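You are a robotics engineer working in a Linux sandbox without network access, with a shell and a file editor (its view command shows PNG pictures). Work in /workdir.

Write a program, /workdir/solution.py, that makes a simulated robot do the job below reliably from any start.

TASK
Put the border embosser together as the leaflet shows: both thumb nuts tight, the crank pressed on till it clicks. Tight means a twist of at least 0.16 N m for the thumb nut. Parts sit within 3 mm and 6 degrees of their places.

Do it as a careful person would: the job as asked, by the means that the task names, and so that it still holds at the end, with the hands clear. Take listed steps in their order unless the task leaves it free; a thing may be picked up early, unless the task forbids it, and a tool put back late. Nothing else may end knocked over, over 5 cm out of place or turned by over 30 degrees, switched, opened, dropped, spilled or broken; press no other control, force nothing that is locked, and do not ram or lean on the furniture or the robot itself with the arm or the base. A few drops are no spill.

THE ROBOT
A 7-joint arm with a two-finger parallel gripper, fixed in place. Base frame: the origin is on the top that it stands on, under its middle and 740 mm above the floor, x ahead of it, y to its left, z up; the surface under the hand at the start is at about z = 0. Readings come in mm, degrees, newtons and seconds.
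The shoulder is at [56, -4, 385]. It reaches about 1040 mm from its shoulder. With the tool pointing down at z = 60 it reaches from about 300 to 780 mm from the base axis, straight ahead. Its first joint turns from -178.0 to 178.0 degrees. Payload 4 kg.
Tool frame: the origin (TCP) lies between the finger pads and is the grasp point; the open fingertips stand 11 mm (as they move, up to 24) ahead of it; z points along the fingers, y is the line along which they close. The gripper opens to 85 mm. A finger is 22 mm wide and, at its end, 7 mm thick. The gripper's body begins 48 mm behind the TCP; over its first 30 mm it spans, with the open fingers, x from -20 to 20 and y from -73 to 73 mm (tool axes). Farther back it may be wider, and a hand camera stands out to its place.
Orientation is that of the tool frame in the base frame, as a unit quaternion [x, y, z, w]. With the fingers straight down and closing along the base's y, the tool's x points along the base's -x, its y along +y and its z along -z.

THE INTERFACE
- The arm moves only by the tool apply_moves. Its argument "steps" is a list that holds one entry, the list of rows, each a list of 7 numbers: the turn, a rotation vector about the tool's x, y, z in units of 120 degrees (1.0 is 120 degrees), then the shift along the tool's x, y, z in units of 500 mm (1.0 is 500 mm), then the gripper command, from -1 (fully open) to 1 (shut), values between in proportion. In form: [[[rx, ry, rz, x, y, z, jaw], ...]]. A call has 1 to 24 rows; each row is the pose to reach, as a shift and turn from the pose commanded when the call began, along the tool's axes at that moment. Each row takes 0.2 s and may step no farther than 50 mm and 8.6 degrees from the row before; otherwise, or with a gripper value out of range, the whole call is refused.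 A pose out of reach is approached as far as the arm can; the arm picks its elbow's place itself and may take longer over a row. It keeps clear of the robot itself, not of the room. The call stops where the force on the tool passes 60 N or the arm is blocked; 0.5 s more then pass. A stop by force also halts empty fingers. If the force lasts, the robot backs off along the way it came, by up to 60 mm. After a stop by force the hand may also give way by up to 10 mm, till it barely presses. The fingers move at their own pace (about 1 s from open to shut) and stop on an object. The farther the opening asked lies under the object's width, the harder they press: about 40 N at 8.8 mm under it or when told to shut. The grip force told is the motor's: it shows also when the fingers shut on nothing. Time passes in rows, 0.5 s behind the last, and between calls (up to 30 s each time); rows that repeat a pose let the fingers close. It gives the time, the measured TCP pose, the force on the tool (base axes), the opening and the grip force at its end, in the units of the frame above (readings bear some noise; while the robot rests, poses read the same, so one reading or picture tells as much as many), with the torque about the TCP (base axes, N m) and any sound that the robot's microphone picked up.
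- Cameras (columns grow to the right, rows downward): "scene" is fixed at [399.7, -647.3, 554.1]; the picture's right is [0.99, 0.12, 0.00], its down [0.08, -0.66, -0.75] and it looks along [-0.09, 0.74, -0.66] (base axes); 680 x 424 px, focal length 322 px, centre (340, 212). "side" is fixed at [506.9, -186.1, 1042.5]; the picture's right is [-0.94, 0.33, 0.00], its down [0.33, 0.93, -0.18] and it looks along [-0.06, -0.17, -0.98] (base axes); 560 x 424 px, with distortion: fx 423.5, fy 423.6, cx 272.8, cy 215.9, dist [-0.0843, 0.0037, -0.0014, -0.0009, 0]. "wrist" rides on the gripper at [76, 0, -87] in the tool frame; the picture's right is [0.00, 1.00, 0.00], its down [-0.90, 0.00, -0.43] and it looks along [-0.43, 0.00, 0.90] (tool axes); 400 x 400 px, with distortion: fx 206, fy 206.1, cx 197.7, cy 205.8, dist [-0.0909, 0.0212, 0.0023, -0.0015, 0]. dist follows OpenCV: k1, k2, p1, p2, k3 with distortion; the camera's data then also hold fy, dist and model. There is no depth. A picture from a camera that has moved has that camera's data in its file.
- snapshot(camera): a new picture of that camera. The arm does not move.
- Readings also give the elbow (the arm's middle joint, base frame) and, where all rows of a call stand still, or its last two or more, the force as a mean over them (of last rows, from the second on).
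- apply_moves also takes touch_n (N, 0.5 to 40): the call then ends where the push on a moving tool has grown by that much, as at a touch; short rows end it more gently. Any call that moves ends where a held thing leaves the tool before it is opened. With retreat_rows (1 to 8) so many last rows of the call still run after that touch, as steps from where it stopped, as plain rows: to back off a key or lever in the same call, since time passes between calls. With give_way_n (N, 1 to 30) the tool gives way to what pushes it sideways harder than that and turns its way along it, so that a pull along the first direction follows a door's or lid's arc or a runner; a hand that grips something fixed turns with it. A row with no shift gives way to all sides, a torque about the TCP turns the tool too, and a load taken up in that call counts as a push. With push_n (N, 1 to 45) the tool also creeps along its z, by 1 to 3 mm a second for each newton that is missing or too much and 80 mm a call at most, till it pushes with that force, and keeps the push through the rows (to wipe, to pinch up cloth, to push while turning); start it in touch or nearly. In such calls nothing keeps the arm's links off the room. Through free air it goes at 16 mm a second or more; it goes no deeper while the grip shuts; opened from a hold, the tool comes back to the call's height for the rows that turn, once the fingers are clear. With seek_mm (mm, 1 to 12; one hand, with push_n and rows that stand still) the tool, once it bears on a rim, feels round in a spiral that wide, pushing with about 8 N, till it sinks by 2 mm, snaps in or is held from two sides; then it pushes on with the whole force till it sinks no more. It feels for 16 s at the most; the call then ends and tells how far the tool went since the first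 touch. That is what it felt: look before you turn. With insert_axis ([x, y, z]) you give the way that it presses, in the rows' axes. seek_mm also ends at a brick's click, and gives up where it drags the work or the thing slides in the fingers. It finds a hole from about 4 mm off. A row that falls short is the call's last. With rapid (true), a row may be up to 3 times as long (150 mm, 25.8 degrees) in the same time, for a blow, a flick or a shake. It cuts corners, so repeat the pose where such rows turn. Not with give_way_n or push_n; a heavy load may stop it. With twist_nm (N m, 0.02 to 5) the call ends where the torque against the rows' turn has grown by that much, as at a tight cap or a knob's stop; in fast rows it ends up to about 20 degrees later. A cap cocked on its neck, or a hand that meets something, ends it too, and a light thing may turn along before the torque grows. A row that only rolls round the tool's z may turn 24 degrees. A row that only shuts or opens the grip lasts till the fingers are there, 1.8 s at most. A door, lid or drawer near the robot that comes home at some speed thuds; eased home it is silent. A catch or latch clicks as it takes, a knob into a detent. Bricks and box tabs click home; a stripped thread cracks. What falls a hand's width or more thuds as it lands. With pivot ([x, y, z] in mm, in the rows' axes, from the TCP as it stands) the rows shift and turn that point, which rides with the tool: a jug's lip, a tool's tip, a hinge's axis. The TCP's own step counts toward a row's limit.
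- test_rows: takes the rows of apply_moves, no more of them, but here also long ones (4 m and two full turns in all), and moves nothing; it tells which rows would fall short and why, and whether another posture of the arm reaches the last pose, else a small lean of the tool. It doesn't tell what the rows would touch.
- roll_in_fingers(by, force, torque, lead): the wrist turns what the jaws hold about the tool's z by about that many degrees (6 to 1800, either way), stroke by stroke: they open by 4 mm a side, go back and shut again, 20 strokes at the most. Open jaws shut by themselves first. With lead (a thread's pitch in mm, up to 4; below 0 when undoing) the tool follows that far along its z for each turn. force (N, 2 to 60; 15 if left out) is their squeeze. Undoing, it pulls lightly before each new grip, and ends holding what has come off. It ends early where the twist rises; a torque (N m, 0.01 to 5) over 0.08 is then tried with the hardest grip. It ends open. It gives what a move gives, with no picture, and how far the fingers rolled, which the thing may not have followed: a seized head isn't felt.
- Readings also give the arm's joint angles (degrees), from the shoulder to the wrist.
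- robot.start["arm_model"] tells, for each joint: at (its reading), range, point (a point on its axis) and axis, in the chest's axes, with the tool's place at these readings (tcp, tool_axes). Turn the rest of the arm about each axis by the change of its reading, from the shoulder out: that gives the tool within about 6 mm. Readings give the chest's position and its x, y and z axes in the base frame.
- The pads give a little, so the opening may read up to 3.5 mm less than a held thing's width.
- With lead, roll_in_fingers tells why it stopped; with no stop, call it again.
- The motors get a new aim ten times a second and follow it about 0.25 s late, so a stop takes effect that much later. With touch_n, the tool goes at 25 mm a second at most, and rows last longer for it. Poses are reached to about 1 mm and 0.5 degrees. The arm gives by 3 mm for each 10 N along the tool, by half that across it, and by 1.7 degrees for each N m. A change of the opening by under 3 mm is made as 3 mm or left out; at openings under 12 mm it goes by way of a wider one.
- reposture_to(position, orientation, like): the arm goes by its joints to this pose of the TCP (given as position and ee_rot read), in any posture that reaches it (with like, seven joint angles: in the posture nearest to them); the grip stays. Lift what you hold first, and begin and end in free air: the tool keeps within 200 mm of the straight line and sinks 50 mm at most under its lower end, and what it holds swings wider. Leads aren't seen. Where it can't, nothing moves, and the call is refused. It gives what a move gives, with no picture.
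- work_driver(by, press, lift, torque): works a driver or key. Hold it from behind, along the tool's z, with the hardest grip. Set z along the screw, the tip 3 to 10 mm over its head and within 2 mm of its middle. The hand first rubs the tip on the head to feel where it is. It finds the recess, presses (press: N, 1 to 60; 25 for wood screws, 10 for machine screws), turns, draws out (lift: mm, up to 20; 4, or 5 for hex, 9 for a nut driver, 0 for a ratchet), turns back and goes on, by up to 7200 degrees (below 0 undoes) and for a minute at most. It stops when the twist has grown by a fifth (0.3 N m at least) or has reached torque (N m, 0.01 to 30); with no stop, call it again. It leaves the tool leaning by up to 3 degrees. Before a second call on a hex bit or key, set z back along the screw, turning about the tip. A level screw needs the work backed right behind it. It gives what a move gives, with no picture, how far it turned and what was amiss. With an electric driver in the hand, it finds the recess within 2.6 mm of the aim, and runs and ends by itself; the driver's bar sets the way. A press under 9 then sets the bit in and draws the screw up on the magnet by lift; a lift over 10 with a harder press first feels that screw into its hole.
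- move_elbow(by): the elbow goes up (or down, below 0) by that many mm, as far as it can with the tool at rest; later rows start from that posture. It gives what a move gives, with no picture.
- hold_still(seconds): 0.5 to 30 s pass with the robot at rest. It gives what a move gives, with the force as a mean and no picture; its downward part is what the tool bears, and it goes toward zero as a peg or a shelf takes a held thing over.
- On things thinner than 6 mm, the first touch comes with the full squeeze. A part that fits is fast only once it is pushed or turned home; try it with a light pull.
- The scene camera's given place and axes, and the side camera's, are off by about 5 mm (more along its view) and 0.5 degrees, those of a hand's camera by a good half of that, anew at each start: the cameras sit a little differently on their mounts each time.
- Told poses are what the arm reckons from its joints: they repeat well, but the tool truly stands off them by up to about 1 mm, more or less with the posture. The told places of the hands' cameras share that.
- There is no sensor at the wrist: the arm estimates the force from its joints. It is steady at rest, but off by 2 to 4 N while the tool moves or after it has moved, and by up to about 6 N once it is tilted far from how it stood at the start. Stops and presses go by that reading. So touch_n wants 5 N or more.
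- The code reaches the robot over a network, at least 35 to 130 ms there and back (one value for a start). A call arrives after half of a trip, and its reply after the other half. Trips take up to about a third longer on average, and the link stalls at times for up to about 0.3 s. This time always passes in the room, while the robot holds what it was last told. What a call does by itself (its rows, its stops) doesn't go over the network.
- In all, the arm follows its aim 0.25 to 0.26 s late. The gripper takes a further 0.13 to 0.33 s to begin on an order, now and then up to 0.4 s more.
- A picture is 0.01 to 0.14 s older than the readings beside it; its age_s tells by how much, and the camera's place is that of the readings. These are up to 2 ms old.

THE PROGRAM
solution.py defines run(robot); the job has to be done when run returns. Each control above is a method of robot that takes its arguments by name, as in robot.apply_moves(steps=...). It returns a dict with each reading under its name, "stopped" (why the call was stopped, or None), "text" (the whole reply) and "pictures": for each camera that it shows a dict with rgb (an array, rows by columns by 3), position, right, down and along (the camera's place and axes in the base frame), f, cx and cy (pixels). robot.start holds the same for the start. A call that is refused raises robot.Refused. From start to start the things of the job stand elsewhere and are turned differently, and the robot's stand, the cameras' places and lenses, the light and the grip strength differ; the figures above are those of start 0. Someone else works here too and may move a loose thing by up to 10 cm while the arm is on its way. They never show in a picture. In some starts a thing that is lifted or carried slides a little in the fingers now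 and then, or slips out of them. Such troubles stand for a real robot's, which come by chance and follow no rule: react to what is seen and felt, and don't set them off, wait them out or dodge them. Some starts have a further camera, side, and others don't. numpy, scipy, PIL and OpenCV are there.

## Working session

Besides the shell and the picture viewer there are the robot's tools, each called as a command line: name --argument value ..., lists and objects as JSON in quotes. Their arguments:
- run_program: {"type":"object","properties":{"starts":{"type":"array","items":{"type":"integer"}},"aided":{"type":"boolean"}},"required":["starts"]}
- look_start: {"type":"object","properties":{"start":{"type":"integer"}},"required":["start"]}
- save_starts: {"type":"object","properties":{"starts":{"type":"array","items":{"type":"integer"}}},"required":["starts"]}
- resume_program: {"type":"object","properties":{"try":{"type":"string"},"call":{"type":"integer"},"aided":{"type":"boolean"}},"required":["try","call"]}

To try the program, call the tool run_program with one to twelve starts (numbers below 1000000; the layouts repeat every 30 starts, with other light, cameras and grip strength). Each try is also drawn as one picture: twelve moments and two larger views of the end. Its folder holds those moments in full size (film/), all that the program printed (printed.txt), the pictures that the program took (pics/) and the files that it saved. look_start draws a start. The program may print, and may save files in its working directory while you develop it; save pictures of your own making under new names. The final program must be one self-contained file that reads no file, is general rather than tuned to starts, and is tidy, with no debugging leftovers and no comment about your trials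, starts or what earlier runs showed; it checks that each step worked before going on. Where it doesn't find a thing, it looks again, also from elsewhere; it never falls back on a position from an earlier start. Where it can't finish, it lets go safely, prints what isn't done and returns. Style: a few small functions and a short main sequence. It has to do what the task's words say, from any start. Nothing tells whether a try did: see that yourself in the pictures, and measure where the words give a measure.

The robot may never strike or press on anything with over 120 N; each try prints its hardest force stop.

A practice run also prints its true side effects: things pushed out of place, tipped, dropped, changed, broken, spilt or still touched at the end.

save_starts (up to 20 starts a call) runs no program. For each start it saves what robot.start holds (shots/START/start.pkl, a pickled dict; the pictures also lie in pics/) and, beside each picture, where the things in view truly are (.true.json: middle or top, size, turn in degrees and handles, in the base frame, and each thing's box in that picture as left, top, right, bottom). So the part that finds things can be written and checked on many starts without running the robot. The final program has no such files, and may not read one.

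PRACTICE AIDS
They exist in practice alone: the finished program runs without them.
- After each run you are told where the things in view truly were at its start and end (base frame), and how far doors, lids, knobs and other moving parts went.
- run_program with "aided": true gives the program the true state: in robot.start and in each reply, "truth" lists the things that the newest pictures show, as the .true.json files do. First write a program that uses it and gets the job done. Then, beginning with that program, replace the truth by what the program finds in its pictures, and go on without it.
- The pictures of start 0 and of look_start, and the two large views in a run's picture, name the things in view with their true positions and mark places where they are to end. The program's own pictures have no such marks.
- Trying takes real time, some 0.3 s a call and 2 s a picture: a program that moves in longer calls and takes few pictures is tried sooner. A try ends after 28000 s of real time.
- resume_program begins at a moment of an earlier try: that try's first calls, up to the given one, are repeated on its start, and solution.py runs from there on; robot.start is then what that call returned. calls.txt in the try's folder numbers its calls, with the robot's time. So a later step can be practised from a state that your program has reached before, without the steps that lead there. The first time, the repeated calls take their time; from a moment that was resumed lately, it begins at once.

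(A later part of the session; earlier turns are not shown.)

View /workdir/v/a.png

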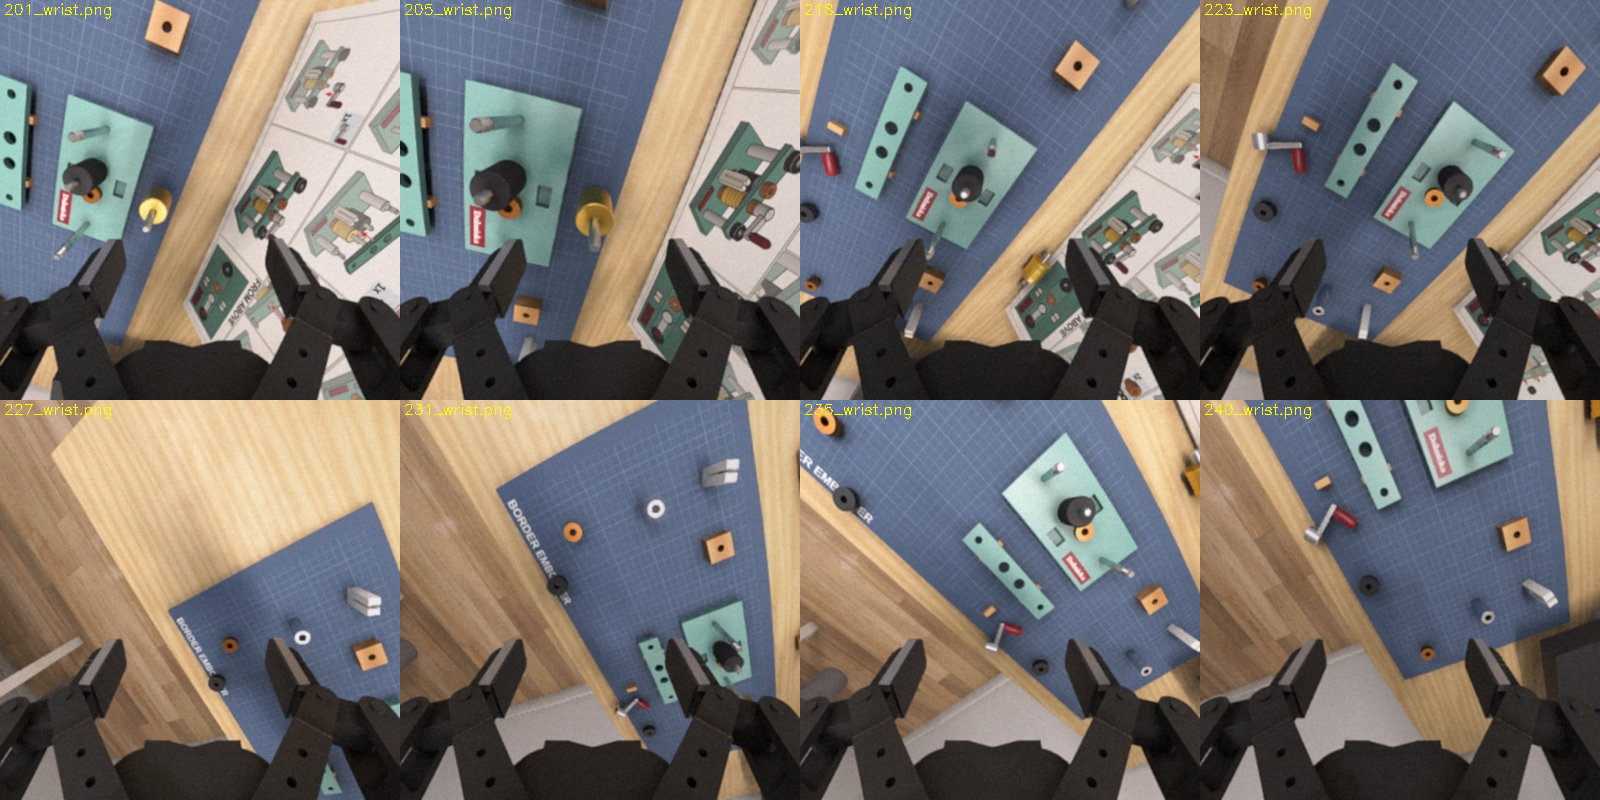

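```bash
cd /workdir && md5sum solution.py old/solution_034.py && ls src && cat build.sh && wc -l src/*.py && cat src/c_parts.py
```

```text
36e756fdadba88f21f49efdc156a584a  solution.py
7b111e6facf10f48caa297ae902bc1c5  old/solution_034.py
a_head.py
b_shape.py
c_parts.py
d_view.py
e_arm.py
f_room.py
g_table.py
h_plan.py
i_work.py
j_job.py
#!/bin/bash
cat "$@" > solution.py
   96 src/a_head.py
  163 src/b_shape.py
   93 src/c_parts.py
  284 src/d_view.py
  173 src/e_arm.py
   63 src/f_room.py
  198 src/g_table.py
  139 src/h_plan.py
  273 src/i_work.py
   81 src/j_job.py
 1563 total
# ---------------------------------------------------------------- the kit

# The pads close along the frame's y to this width, and bear on its z axis from low to high.
Hold = collections.namedtuple("Hold", "low high width frame", defaults=(np.eye(4),))


class Kind(Shape):
    """A sort of loose part: its shape, the paint it is told by and the ways it may lie and be held.

    Lies are the (tilt, roll) in which it rests by itself, leans those in which it may rest on something.
    The part looks the same every period degrees about z; 0 means round.
    """

    def __init__(self, name, paint, pieces, holds, holes=(), lies=((90, 0),), leans=(), period=0, reversible=False, gap=2.0):
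        super().__init__(pieces, holes, gap=gap)
        self.name, self.paint, self.holds, self.period = name, paint, holds, period
        self.flips = [np.eye(4)] + [shift(z=2 * self.middle[2]) @ spin(x=180)] * reversible
        self.mark = self.patches[self.patches[:, 6] == PAINTS.index(paint), :3].mean(0)
        self.lies, self.leans = [self.all_round(*each) for each in ((0, 0), *lies)], [self.all_round(*each) for each in leans]

    def all_round(self, tilt, roll=0):
        return [self.resting(spin(z=yaw) @ spin(y=tilt) @ spin(z=roll))
                for yaw in range(0, 360 if tilt % 180 else self.period or 1, 10 if self.radius > 40 else 20)]

    def resting(self, turn):
        """Turned so, with its paint over the origin and its lowest point at z = 0."""
        return shift(*-apply(turn, self.mark)[:2], -apply(turn, self.points)[:, 2].min()) @ turn


def roller(name, paint, length, tilts):
    pieces = [cylinder(3.7, 0, 16.5, "steel"), cylinder(14.8, 16.5, 51.5, paint), cylinder(3.7, 51.5, length, "steel")]
    return Kind(name, paint, pieces, [Hold(18, 50, 30)], leans=[(tilt, 0) for tilt in tilts],
                reversible=length == 68, gap=2.5)


BUSH = Kind("bush", "bronze", [cylinder(7.2, 0, 8, "bronze"), cylinder(11, 8, 16.7, "bronze")],
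            [Hold(8, 16.5, 22), Hold(0, 8, 14.5)], [(0, 4, 0), (0, 4, 16.7)],
            [(60, 0), (90, 0), (180, 0)], [(30, 0), (120, 0), (150, 0)])
NUT = Kind("thumb nut", "dark", [cylinder(8, 0, 3.5, "dark"), cylinder(14, 3.5, 14, "dark")], [Hold(4, 14, 28)],
           [(0, 4, 0), (0, 4, 14)], [(90, 0), (180, 0)], [(20, 0), (42, 0), (140, 0)])
BRASS = roller("brass roller", "brass", 86, (55, 72, 108))
RUBBER = roller("rubber roller", "dark", 68, (55, 72))
GUIDE = Kind("strip guide", "pale",
             [Box(0, 0, 20, 12, 0, 13, "pale")] + [Box(x, 0, 8.6, 12, 13, 52, "pale") for x in (5.7, -5.7)],
             [Hold(4, 50, 20, spin(z=90)), Hold(4, 50, 12)], lies=[(90, 0), (90, 90), (180, 0)], period=180, gap=2.5)
SLEEVE = Kind("spacer sleeve", "steel", [cylinder(9, 0, 46.5, "steel")], [Hold(2, 44.5, 18)],
              [(0, 4.1, 0), (0, 4.1, 46.5)], reversible=True)
PLATE = Kind("bridge plate", "teal", [Box(0, 0, 152, 30, 0, 8, "teal")], [Hold(0, 8, 30, shift(x)) for x in (0, 24, -24)],
             [(x, r, z) for x, r in ((15.3, 7.4), (-15.3, 7.4), (62, 4.5), (-62, 4.5)) for z in (0, 8)],
             lies=[(90, 90)], period=180, reversible=True, gap=3)
CRANK = Kind("hand crank", "red",
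             [cylinder(9.7, 0, 17.2, "steel"), Box(28, 0, 39.5, 10.5, 10.5, 16.5, "steel"),
              Round([(4.8, 16.5), (7, 22), (7, 41), (6, 44.5), (3, 46.3)], "red", x=41)],
             [*(Hold(0, 17, 20, spin(z=turn)) for turn in (0, 180)),
              *(Hold(22, 41, 14, shift(41) @ spin(z=turn)) for turn in (0, 90, 180, 270)),
              *(Hold(-8, 8, 17.2, shift(z=8.6) @ spin(y=90) @ spin(z=turn)) for turn in (90, 270))],
             [(0, 4, 0)], [(90, 86), (90, 274)], [(15, 0), (76, 80), (76, 280), (90, 97), (90, 263)], period=360, gap=2.5)
STOCK = {PLATE: 1, BRASS: 1, RUBBER: 1, CRANK: 1, GUIDE: 2, NUT: 2, BUSH: 4, SLEEVE: 2}

BASE = Shape([Box(0, 0, 164, 92, 0, 16, "teal"), Box(50, -32, 48, 16, 15.7, 16.05, "red"),
              cylinder(4, 16, 84, "steel", 62), cylinder(4, 16, 84, "steel", -62)], [(15.3, 7.6, 16), (-15.3, 7.6, 16)],
             [Box(0, y, 21.4, 13.4, 16, 16) for y in (29, -29)], gap=4)
BOARD = Shape([Box(0, -50, 700, 300, -8, 0, "mat")], gap=15)
LAID_OUT = Shape([*BOARD.pieces, Box(0, 0, 164, 92, 0, 16, "teal"), Box(0, -102, 152, 30, 10, 18, "teal")], gap=10)
BLOCKS = Shape([Box(170, 30, 32, 32, 0, 17, "block"), Box(-170, 30, 32, 32, 0, 17, "block"),
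                Box(40, -102, 8, 36, 0, 10, "block"), Box(-40, -102, 8, 36, 0, 10, "block"),
                Box(22, -163, 8, 18, 0, 11, "block")])
LEAFLET = Shape([Box(0, 148.5, 420, 297, -2, 0, "pale"), Box(0, 87, 420, 2, -172, -170)], gap=10)
LEAFLET_ROOM = Shape([Box(0, 200, 640, 160, 0, 270)], gap=40)
WALL = 660.0  # how far to the right of the base the room ends
WALL_TOPS = Shape([Box(0, 400, 900, 20, 325, 330), Box(WALL + 10, 100, 20, 700, 595, 600)], gap=40)
ROBOT = Shape([Box(15, 46, 210, 348, 0, 100, "dark"), cylinder(125, 0, 75, "pale"), cylinder(55, 100, 450, "pale", 60),
               Box(-60, 185, 70, 70, 100, 900, "mat")], gap=20)
MAT_TOP = 8.0

Seat = collections.namedtuple("Seat", "kind place depth aside", defaults=(0, 0))
SEATS = [  # the leaflet's order: where each part sits on the base, how deep it slides, how far aside it comes down
    Seat(BUSH, shift(-15.3, 0, 8), 8), Seat(BUSH, shift(15.3, 0, 8), 8),
    Seat(RUBBER, shift(-15.3, 0, 8.4), 16.5), Seat(BRASS, shift(15.3, 0, 8.4), 16.5, 3),
    Seat(GUIDE, shift(0, 29, 8), 8), Seat(GUIDE, shift(0, -29, 8), 8),
    Seat(SLEEVE, shift(-62, 0, 16), 68), Seat(SLEEVE, shift(62, 0, 16), 68),
    Seat(PLATE, shift(0, 0, 62.5), 32),
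    Seat(BUSH, shift(-15.3, 0, 62.5), 14), Seat(BUSH, shift(15.3, 0, 62.5), 32),
    Seat(NUT, shift(-62, 0, 78.7), 5.3), Seat(NUT, shift(62, 0, 78.7), 5.3),
    Seat(CRANK, shift(15.3, 0, 82.9), 11.5)]
HOLDERS = [Seat(PLATE, shift(0, -102, 10))]
HOLDERS += [Seat(kind, shift(x, 30, 0.5), 16.5) for kind in (BRASS, RUBBER) for x in (170, -170)]
HOLDERS += [Seat(CRANK, shift(22, -163) @ spin(z=yaw) @ shift(-26)) for yaw in range(-150, 181, 30) if yaw != 90]
NUT_RUN, CRANK_RUN = 8.2, 1.0  # a nut is screwed, and the crank pressed, so far down from its seat
PITCH = 1.25
NUT_TORQUES = 0.26, 0.23, 0.2  # N m; a lower one is asked for where the fingers slip first
```

```bash
cd /workdir && cat src/h_plan.py
```

```text
# ---------------------------------------------------------------- how to take a part

Goal = collections.namedtuple("Goal", "seat host cost")
Stance = collections.namedtuple("Stance", "cost turn gap goal")
Plan = collections.namedtuple("Plan", "cost width grip pick put")
MARGINS = ((4, 7, 0), (2, 4.5, 0.7), (1, 2.5, 2))  # room beside the hand, gap at each pad, cost


@functools.cache
def grips(kind, holds):
    """Ways to hold a part: pitch, width, tool poses in the part's axes that differ by a shift, and their costs."""
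    out = []
    for pitch in sorted(range(-175, 176, 7), key=abs):
        for low, high, width, frame in kind.holds[:holds]:
            tool = spin(y=180 + pitch)
            heights = np.arange(low - 10.5, high + 11, 1 if high - low < 20 else 2)
            tips = lattice(range(-12, 13, 1 if width < 15 else 2), [0], heights)
            line = (lattice([0], [0], steps(low, high, 0.5)) - tips[:, None]) @ tool[:3, :3]
            on_pad = (abs(line[..., 0]) < 10.5) & (line[..., 2] < -0.3) & (line[..., 2] > -36)
            length = on_pad.mean(1) * (high - low)
            aside, deep = (abs((line * on_pad[..., None]).sum(1))[:, ::2] / np.maximum(on_pad.sum(1), 1)[:, None]).T
            costs = (abs(pitch) / 15 + 3 * (1 - np.minimum(length / min(22, high - low), 1)) + aside / 4 + deep / 100
                     + abs(frame[0, 3]) / 12)
            keep = length > min(6.5, 0.55 * (high - low))
            tools = [frame @ shift(*tip) @ tool @ shift(z=-tip_depth(width)) for tip in tips[keep]]
            out.append((pitch, width, np.array(tools), costs[keep]))
    return out


class Site:
    """A part at a pose among the other things: where it is taken or where it is put."""

    def __init__(self, table, part, place, flips, goal=None):
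        kind, others = part.shape, table.things(part)
        self.table, self.place, self.goal = table, place, goal
        self.things, self.reliefs = [*others, Thing(kind, place)], {}
        self.wide = Relief(others, place[:3, 3], 64, 8, 150)
        level = 0 if kind.period or tilt_of(place) < 3 else heading(place[2, :2])
        self.turns = [spin(z=level + yaw) @ flip for yaw in range(0, 360, kind.period or 15) for flip in flips]

    def relief(self, margin):
        if margin not in self.reliefs:
            self.reliefs[margin] = Relief(self.things, self.place[:3, 3], margin)
        return self.reliefs[margin]

    def stances(self, width, tools):
        """For each of the grips, the cheapest way to stand the hand there."""
        best = [Stance(np.inf, None, None, None)] * len(tools)
        for cost, turn in sorted(self.within_reach(tools[len(tools) // 2]), key=lambda each: each[0]):
            placed = self.place @ turn @ tools
            for margin, gap, extra in MARGINS:
                open_to = [k for k, each in enumerate(best) if each.cost > cost + extra]
                hand = hand_points(width + 2 * gap) + (0, 0, tip_depth(width) - tip_depth(width + 2 * gap))
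                for some in (hand[::29], hand):
                    points = some @ placed[0, :3, :3].T + placed[open_to, None, :3, 3]
                    open_to = list(itertools.compress(open_to, self.relief(margin).clearance(points) > 1.2))
                for k in open_to:
                    best[k] = Stance(cost + extra, turn, gap, self.goal)
        return best

    def within_reach(self, grip):
        for turn in self.turns:
            tool = self.place @ turn @ grip
            lean, aside = 180 - tilt_of(tool), unit(np.cross(UP, tool[:3, 3] - SHOULDER)) @ tool[:3, 2]
            if (lean < 64 and abs(tool[2, 1]) < 0.5 and all(reachable(shift(z=lift) @ tool) for lift in (0, 50, 110))
                    and not self.table.near_wall(elbow_for(tool)) and not self.table.shuns(tool)
                    and self.wide.clearance(np.linspace(apply(tool, (0, 0, -370)), elbow_for(tool), 9)) > 55):
                yield (lean / 45) ** 3 + 3 * abs(tool[2, 1]) + 4 * aside ** 2 + (roll_of(tool) / 130) ** 2, turn


def best_plan(table, part, place, goals, jitter):
    """The cheapest grip that suits both this place of the part and one of the goals; seats want an upright hand."""
    kind, here = part.shape, Site(table, part, place, part.shape.flips)
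    targets = [Site(table, part, goal.host.pose @ goal.seat.place, [np.eye(4)], goal) for goal in goals]
    exact = any(goal.host is table.base for goal in goals)
    best = Plan(np.inf, *[None] * 4)
    for pitch, width, tools, costs in grips(kind, 2 if exact and kind is CRANK else None):
        if exact and abs(pitch) > 22 or abs(pitch) / 15 > best.cost:
            break
        picks = here.stances(width, tools)
        usable = [k for k, pick in enumerate(picks) if costs[k] + pick.cost < best.cost]
        for target in targets if usable else ():
            luck = jitter() + target.goal.cost
            for k, put in zip(usable, target.stances(width, tools[usable])):
                cost = costs[k] + picks[k].cost + put.cost + luck
                if cost < best.cost:
                    best = Plan(cost, width, tools[k], picks[k], put)
    return best if best.grip is not None else None


def upright_goals(table, part):
    """Places where the part can stand: its holders, or else free spots."""
    kind = part.shape
    seats = ([seat for seat in HOLDERS if seat.kind is kind]
             or [Seat(kind, spot @ spin(z=yaw)) for spot in table.free_spots(part) for yaw in range(0, kind.period or 1, 45)])
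    return [Goal(seat, table.board, (kind is CRANK) * abs(heading(seat.place[:3, 0])) / 150) for seat in seats]


def lying_goals(table, part, tilt):
    """Places to lay the part down at this tilt; each costs as much as standing it up from there."""
    kind, upright, goals = part.shape, upright_goals(table, part), []
    roll = 0 if not kind.period else heading(-part.pose[2, :2] * (1, -1)) if 45 < tilt_of(part.pose) < 135 else 90
    for spot, yaw in itertools.product(table.free_spots(part)[:2], (0, 180, 70, -70)):
        rest = kind.resting(spin(z=yaw) @ spin(y=tilt) @ spin(z=roll))
        place = spot @ shift(*-apply(rest, kind.middle)[:2]) @ rest
        onward = tilt < 135 and best_plan(table, part, table.board.pose @ place, upright, lambda: 0)
        goals.append(Goal(Seat(kind, shift(z=1.5) @ place), table.board, onward.cost / 2 if onward else 10))
    return goals


def plan_move(table, part, seat, jitter):
    """How to take a part and where to put it: in its seat if one grip will do, else halfway there."""
    def towards(goals):
        return best_plan(table, part, part.pose, goals, jitter) if goals else None
    plan = seat and towards([Goal(seat, table.base, 0)]) or towards(upright_goals(table, part))
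    for tilt in (100, 180) if tilt_of(part.pose) > 135 else (90,):
        plan = plan or towards(lying_goals(table, part, tilt))
    return plan


def vantages(table, point, spots_, start):
    """Sets of tool poses that have the point at these places in tool axes; the plainest view comes first."""
    relief, load = Relief(table.things(), point, 15, 4, 250), hand_points(OPEN)
    across = np.cross(unit((point - SHOULDER) * (1, 1, 0)), UP)
    marks = point + grid(8, 8)
    options = collections.defaultdict(list)
    for lean, roll in itertools.product((0, 15, -15, 30, 45), range(-120, 121, 30)):
        turn = spin(*across * lean) @ shift(*-point) @ downward(point, roll)
        tools = [shift(*point) @ turn @ shift(*-np.array(spot)) for spot in spots_]
        lifts = [max(0, 12 - relief.clearance(apply(tool, load)), CRUISE - apply(tool, load)[:, 2].min()) for tool in tools]
        tools = [shift(z=lift) @ tool for lift, tool in zip(lifts, tools)]
        if all(map(reachable, tools)):
            hidden = np.mean([np.any([each.hides(marks, apply(tool, EYE)) for each in table.things()
                                      if np.linalg.norm(each.middle - point) > 12], axis=0) for tool in tools])
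            cost = abs(lean) / 15 + max(lifts) / 30 + 6 * hidden + abs(roll - roll_of(start)) / 120 + abs(roll) / 200
            options[lean].append((cost, roll, lean, tools))
    return [option[-1] for option in sorted(map(min, options.values()))]
```

```bash
cd /workdir && cp old/solution_034.py solution.py && cat src/i_work.py src/j_job.py
```

```text
# ---------------------------------------------------------------- looking and handling

FAR, NEAR = [(-50, 0, 190)], [(-20, -45, 110), (-20, 45, 110)]  # where a thing is kept, in tool axes, to look at it


class Worker:
    """The arm with its wrist camera, and what it knows of the table."""

    def __init__(self, robot):
        self.robot, self.arm = robot, Arm(robot)
        self.camera = Camera(robot.start["pictures"]["wrist"], self.arm.pose[:3, 3])
        self.table, self.chance = None, np.random.default_rng(0)

    def look(self):
        self.arm.settle()
        return View(self.robot.snapshot(camera="wrist")["pictures"]["wrist"], self.camera, self.arm.pose, self.arm.opening)

    def give_up(self, tool, why):
        """Ends a step that failed at this tool pose, so that the next plan takes another."""
        self.table.shunned.append(tool)
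        raise Failed(why)

    def check_hold(self, part):
        if part and not self.arm.holding:
            raise Failed(f"the {part.shape.name} has left the fingers")

    def travel(self, goal, part=None, held=None):
        """Goes over all things to the goal, or to as far above it as they require."""
        arm = self.arm
        load = hand_points(round(max(arm.jaws, arm.opening)))
        if part:
            load = np.vstack([load, apply(held, part.shape.points)])
        relief = Relief(self.table.things(part), self.table.board.middle, 15, 4, 500)
        for last_try in (bool(part), True):
            way = way_over(relief, arm.pose, goal, load, CARRY if part else CRUISE)
            step = 25 if part else 45
            rows = between(arm.pose, way[0], step) + [way[0]] + thinned(way, step) + [way[-1]]
            if (last_try or not arm.twisted) and arm.can_follow(rows):
                break
            if last_try:
                self.give_up(goal, "a place is out of reach")
            arm.recentre(self.table.park)
        count = 24 if min(map(tilt_of, rows)) > 160 else 3
        for first in range(0, len(rows), count):
            arrived = arm.follow(rows[first:first + count])
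            self.check_hold(part)
            if not arrived:
                self.give_up(goal, "the arm was stopped on its way")
            if self.table.near_wall(arm.reply["elbow"]):
                arm.raise_elbow()

    def look_from(self, tool):
        self.travel(tool)
        return self.look()

    def look_at(self, point, spots_):
        """Pictures of the point, from the best vantage that the arm reaches."""
        self.arm.jaws = OPEN
        for tools in vantages(self.table, point, spots_, self.arm.pose):
            with contextlib.suppress(Failed):
                return [self.look_from(tool) for tool in sorted(tools, key=lambda each: distance(each, self.arm.pose))]
        return [self.look()]

    def find_table(self):
        """Finds the kit in the start's pictures, or else in new ones, and checks it from above."""
        views = [View(each, Camera(each, each["position"])) for each in self.robot.start["pictures"].values()]
        over = self.arm.pose[:3, 3] * (1, 1, 0) + 380 * UP
        for roll in (0, 120, -120, None):
            for frame in find_kit(views)[:2]:
                self.table = Table(frame)
                self.arm.recentre(self.table.park)
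                view = self.look()
                self.table.show([view], self.table.base)
                self.table = Table(narrow_down(BASE, [view], frame, (50, 12), (12, 4)))
                self.camera.gains = MAT_COLOUR / self.table.mat_colour([view])
                if self.table.find_base([self.look()]):
                    return
            if roll is not None:
                self.arm.recentre(downward(over, roll))
                views = [self.look()]
        raise Failed("the kit was not found")

    def learn_camera(self):
        """Looks at the base from four sides to learn how the wrist camera sits and sees colours."""
        for turn in (100, 80, 60):
            base = self.table.base.pose
            stands = ((-60, -25, 117), -turn, 0), ((0, 0, 150), 0, 12), ((0, -70, 117), 0, 0), ((60, -25, 117), turn, 0)
            views = [self.look_from(downward(apply(base, place), roll) @ spin(y=pitch)) for place, roll, pitch in stands]
            self.table.show(views, self.table.base)
            self.table = Table(calibrate(self.camera, views, base))
            self.camera.gains = MAT_COLOUR / self.table.mat_colour(views)
            if all(rate(BASE, [view], self.table.base.pose) > 0.35 for view in views):
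                return
        raise Failed("the pictures of the base do not agree")

    def survey(self):
        """Pictures of the whole board and the table round it, each time from a little elsewhere."""
        points = lattice((-120, 90), range(-360, 361, 180), [0])[:, [1, 0, 2]][[0, 1, 2, 3, 4, 9, 8, 7, 6, 5]]
        points[:, :2] += self.chance.uniform(-30, 30, 2)
        return [view for point in apply(self.table.board.pose, points) for view in self.look_at(point, FAR)]

    def take_stock(self):
        """Forgets the parts that are gone and looks for all that are missing."""
        table, views = self.table, self.survey()
        if table.leaflet.shape is LEAFLET_ROOM:
            table.find_leaflet(views)
            table.find_board(views)
        table.find_base(table.nearest_views(views, table.base.middle, table.base) or views)
        doubtful, tried = [part for part in table.loose if part.share <= SURE], []
        table.loose = [part for part in table.loose if part.share > SURE and not table.is_gone(part, views)]
        for least in (0.42, 0):
            for part in table.candidates(views) + doubtful:
                seen = any(kind is part.shape and np.linalg.norm(part.middle - middle) < 13 for kind, middle in tried)
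                if part.share > least and table.missing(part.shape) and table.is_new(part) and not seen:
                    tried.append((part.shape, part.middle))
                    table.loose.append(part)
                    if part.share < 0.38 or not table.by_the_mat(part.middle):
                        self.inspect(part)

    def get_ready(self):
        self.find_table()
        self.learn_camera()
        self.take_stock()

    def inspect(self, part):
        """Measures a loose part and its neighbours from close by; tells whether it is there."""
        views = self.look_at(part.middle, NEAR)
        for other in self.table.next_to(part):
            if len(self.table.nearest_views(views, other.middle, other)) == 2:
                self.table.review(other, views)
        return self.table.review(part, views)

    def locate(self, kind):
        """A loose part of this kind, measured from close by; where one is missing, it is searched for first."""
        for _ in range(3):
            if self.table.missing(kind):
                self.take_stock()
            parts = [each for each in self.table.loose if each.shape is kind]
            part = min(parts, key=lambda each: tilt_of(each.pose) / 200 + each.tries / 5 - each.share, default=None)
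            if part and self.inspect(part):
                return part
        raise Failed(f"no {kind.name} was found")

    def pick(self, part, plan):
        """Grips the part; returns its pose in tool axes."""
        arm, kind = self.arm, part.shape
        part.pose = part.pose @ plan.pick.turn
        view = self.look_from(part.pose @ plan.grip)
        if self.table.is_gone(part, [view]):
            self.table.loose.remove(part)
            self.give_up(part.pose @ plan.grip, f"the {kind.name} is no longer there")
        part.pose = refine(kind, [view], part.pose, LEVEL + np.eye(6) * 2, (2, 1.5))
        tool = part.pose @ plan.grip
        arm.jaws = plan.width + 2 * plan.pick.gap
        arm.follow([shift(z=arm.pose[2, 3] - tool[2, 3]) @ tool] * 3)
        if not arm.feel(tool, 10):
            self.give_up(tool, f"the fingers did not get down to the {kind.name}")
        arm.grip(plan.width - 9)
        if abs(arm.opening - plan.width + 0.7) > 2.5:
            self.give_up(tool, f"the fingers did not close on the {kind.name}")
        held = inverse(plan.grip)
        return shift(*(inverse(arm.pose) @ part.pose - held)[:3, 3] * (1, 0, 1)) @ held

    def put(self, part, held, stance):
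        """Carries the held part to the stance's goal and lowers it home."""
        arm, (seat, host, _) = self.arm, stance.goal
        aim = lambda: host.pose @ seat.place @ stance.turn @ inverse(held)
        aside = shift(*host.pose[:3, 0] * seat.aside)
        hover = aside @ shift(z=seat.depth + 8 + 25 * bool(seat.aside))
        self.travel(hover @ aim(), part, held)
        for _ in range(3):
            arrived = arm.feel(hover @ aim(), 10)
            self.check_hold(part)
            if not arrived:
                self.give_up(aim(), f"the {part.shape.name} did not get to its place")
            view = self.look()
            self.table.show([view], part)
            before, held = held, find_held(part.shape, view, arm.pose, held)
            if part.shape is CRANK and distance(before, held) > 4:
                arm.rise(30)
                raise Failed("the crank has swung in the fingers")
            part.pose = arm.pose @ held
            if host is self.table.base and not self.table.find_base([view]):
                raise Failed("the base is not where it was")
            if self.lower(aim(), seat, aside):
                part.pose = arm.pose @ held
                return
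            self.check_hold(part)
            arm.move(shift(z=seat.depth + 4) @ aim(), 8)
        raise Failed(f"the {part.shape.name} did not go in")

    def lower(self, tool, seat, aside):
        """Lowers the tool till it touches, and feels for the hole if that is too early; tells whether it got there."""
        arm, mouth, under = self.arm, shift(z=seat.depth + 4) @ tool, shift(z=-3) @ tool
        allowed = min(4.5, 0.6 * seat.depth) or 8
        too_high = lambda: arm.holding and arm.pose[2, 3] - tool[2, 3] > allowed
        arm.follow(between(arm.pose, aside @ mouth, 6) + [aside @ mouth, mouth, mouth] + between(mouth, under, 4), touch_n=7)
        for touch in (10, 14):
            if too_high():
                arm.move(under, 3, touch_n=touch)
        if seat.depth and too_high():
            arm.follow([arm.pose] * 3, push_n=12, seek_mm=4, insert_axis=(-arm.pose[2, :3]).tolist())
        return arm.holding and not too_high()

    def come_down_on(self, seat, height):
        """Brings the upright tool slowly to this height over a seat; tells whether it met nothing."""
        tool = downward(apply(self.table.base.pose @ seat.place, (0, 0, height)))
        self.travel(shift(z=30) @ tool)
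        self.arm.follow([shift(z=self.arm.pose[2, 3] - tool[2, 3]) @ tool] * 2)
        return self.arm.feel(tool, 5)

    def let_go(self, opening):
        """Opens the fingers where they are and draws them straight up."""
        arm = self.arm
        arm.grip(max(opening, arm.opening))
        arm.move(shift(z=max(45, 125 - arm.pose[2, 3])) @ arm.pose, 12)
        arm.jaws = OPEN

    def move_part(self, part, plan):
        """Takes the part to the plan's goal; if it will not go there, it is put back."""
        gap = plan.pick.gap
        try:
            held = self.pick(part, plan)
            source = self.arm.pose
            try:
                self.arm.rise(12, 6)
                self.put(part, held, plan.put)
                gap = plan.put.gap
            except Failed:
                self.put_back(part, held, source)
                raise
        finally:
            self.let_go(plan.width + 2 * gap)

    def put_back(self, part, held, tool):
        """Lowers the part where it was taken; one that has left the fingers counts as missing."""
        arm = self.arm
        if arm.holding:
            with contextlib.suppress(Failed):
                self.travel(tool, part, held)
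        if arm.holding:
            arm.feel(shift(z=tool[2, 3] - arm.pose[2, 3]) @ arm.pose, 6)
        part.pose = arm.pose @ held
        if not arm.holding:
            self.table.loose.remove(part)

    def check_base(self, views):
        """Measures the base in these views, or else from farther off; returns views that show it."""
        for _ in range(3):
            if self.table.find_base(views):
                return views
            views = self.look_at(self.table.base.middle + self.chance.uniform(-30, 30, 3) * (1, 1, 0), FAR + NEAR)
        raise Failed("the base was lost from sight")

    def confirm(self, number, sunk=0.0):
        """Looks whether a part sits in this seat, and notes it; till the plate is on, parts may also get lost."""
        table, (kind, place, *_) = self.table, SEATS[number]
        part = Thing(kind, table.base.pose @ shift(z=-sunk) @ place)
        table.fitted[number] = part
        loose, table.loose = table.loose, [each for each in table.loose if np.linalg.norm(each.middle - part.middle) > 13]
        views = self.check_base(self.look_at(part.middle, NEAR))
        if not table.sits(part, views):
            del table.fitted[number]
            table.loose = loose
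        if all(each.shape is not PLATE for each in table.fitted.values()):
            table.fitted = {k: each for k, each in table.fitted.items() if k == number or not table.is_gone(each, views)}
        return number in table.fitted

    def stand_back(self):
        self.let_go(self.arm.opening)
        self.arm.recentre(self.table.park)


# ---------------------------------------------------------------- the job

def advance(worker, seat, jitter):
    """Moves a part to the seat or halfway there, or moves what lies in its way; tells whether one got to the seat."""
    part = worker.locate(seat.kind)
    part.tries += 1
    for each in (part, *worker.table.next_to(part)):
        plan = plan_move(worker.table, each, seat if each is part else None, jitter)
        if plan:
            worker.move_part(each, plan)
            part.tries -= plan.put.goal.seat is not seat
            return plan.put.goal.seat is seat
    worker.table.shunned.clear()
    raise Failed(f"there is no way to take the {seat.kind.name}")


def fill_seat(worker, number):
    """Brings a part into this seat and looks whether it sits there; each attempt varies the grip more."""
    seat, trouble = SEATS[number], "it does not sit right"
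    for attempt in range(16):
        try:
            if attempt % 5 == 4:
                worker.take_stock()
            if not advance(worker, seat, lambda: worker.chance.uniform(0, min(2, 0.4 * attempt))):
                continue
        except Failed as error:
            trouble = error
        if worker.confirm(number):
            return
    raise Failed(f"the {seat.kind.name} is not in its place: {trouble}")


def tighten(worker, number):
    """Screws the nut down till the torque has stopped the hand three times running."""
    arm = worker.arm
    for torque in NUT_TORQUES:
        arm.jaws, stops = 40, []
        if worker.come_down_on(SEATS[number], 1.5 + tip_depth(28)):
            while len(stops) < 7 and stops[-3:] != [True] * 3:
                stops.append(arm.screw(720, torque))
        worker.let_go(40)
        if worker.confirm(number, NUT_RUN) and stops[-3:] == [True] * 3:
            return
    raise Failed("a thumb nut is not tight")


def press_crank(worker, number):
    """Presses on the hub with shut fingers till the crank clicks."""
    arm = worker.arm
    for push in (35, 42, 45):
        arm.grip(0)
        worker.come_down_on(SEATS[number], 15 + tip_depth(0))
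        arm.follow([arm.pose] * 12, push_n=push)
        worker.let_go(0)
        if worker.confirm(number, CRANK_RUN) and any("snap" in sound or "click" in sound for sound in arm.heard):
            return
    raise Failed("the crank has not clicked home")


def assemble(worker):
    """Fills the seats in the leaflet's order, going back to any that has lost its part."""
    for _ in range(len(SEATS) + 6):
        number = min(set(range(len(SEATS))) - set(worker.table.fitted))
        worker.arm.heard.clear()
        fill_seat(worker, number)
        if SEATS[number].kind is NUT:
            tighten(worker, number)
        if SEATS[number].kind is CRANK:
            return press_crank(worker, number)
    raise Failed("the parts do not stay in their places")


def run(robot):
    worker = Worker(robot)
    try:
        worker.get_ready()
        assemble(worker)
    except (Failed, robot.Refused) as error:
        print("The embosser is not finished:", error)
    if worker.table:
        worker.stand_back()
```

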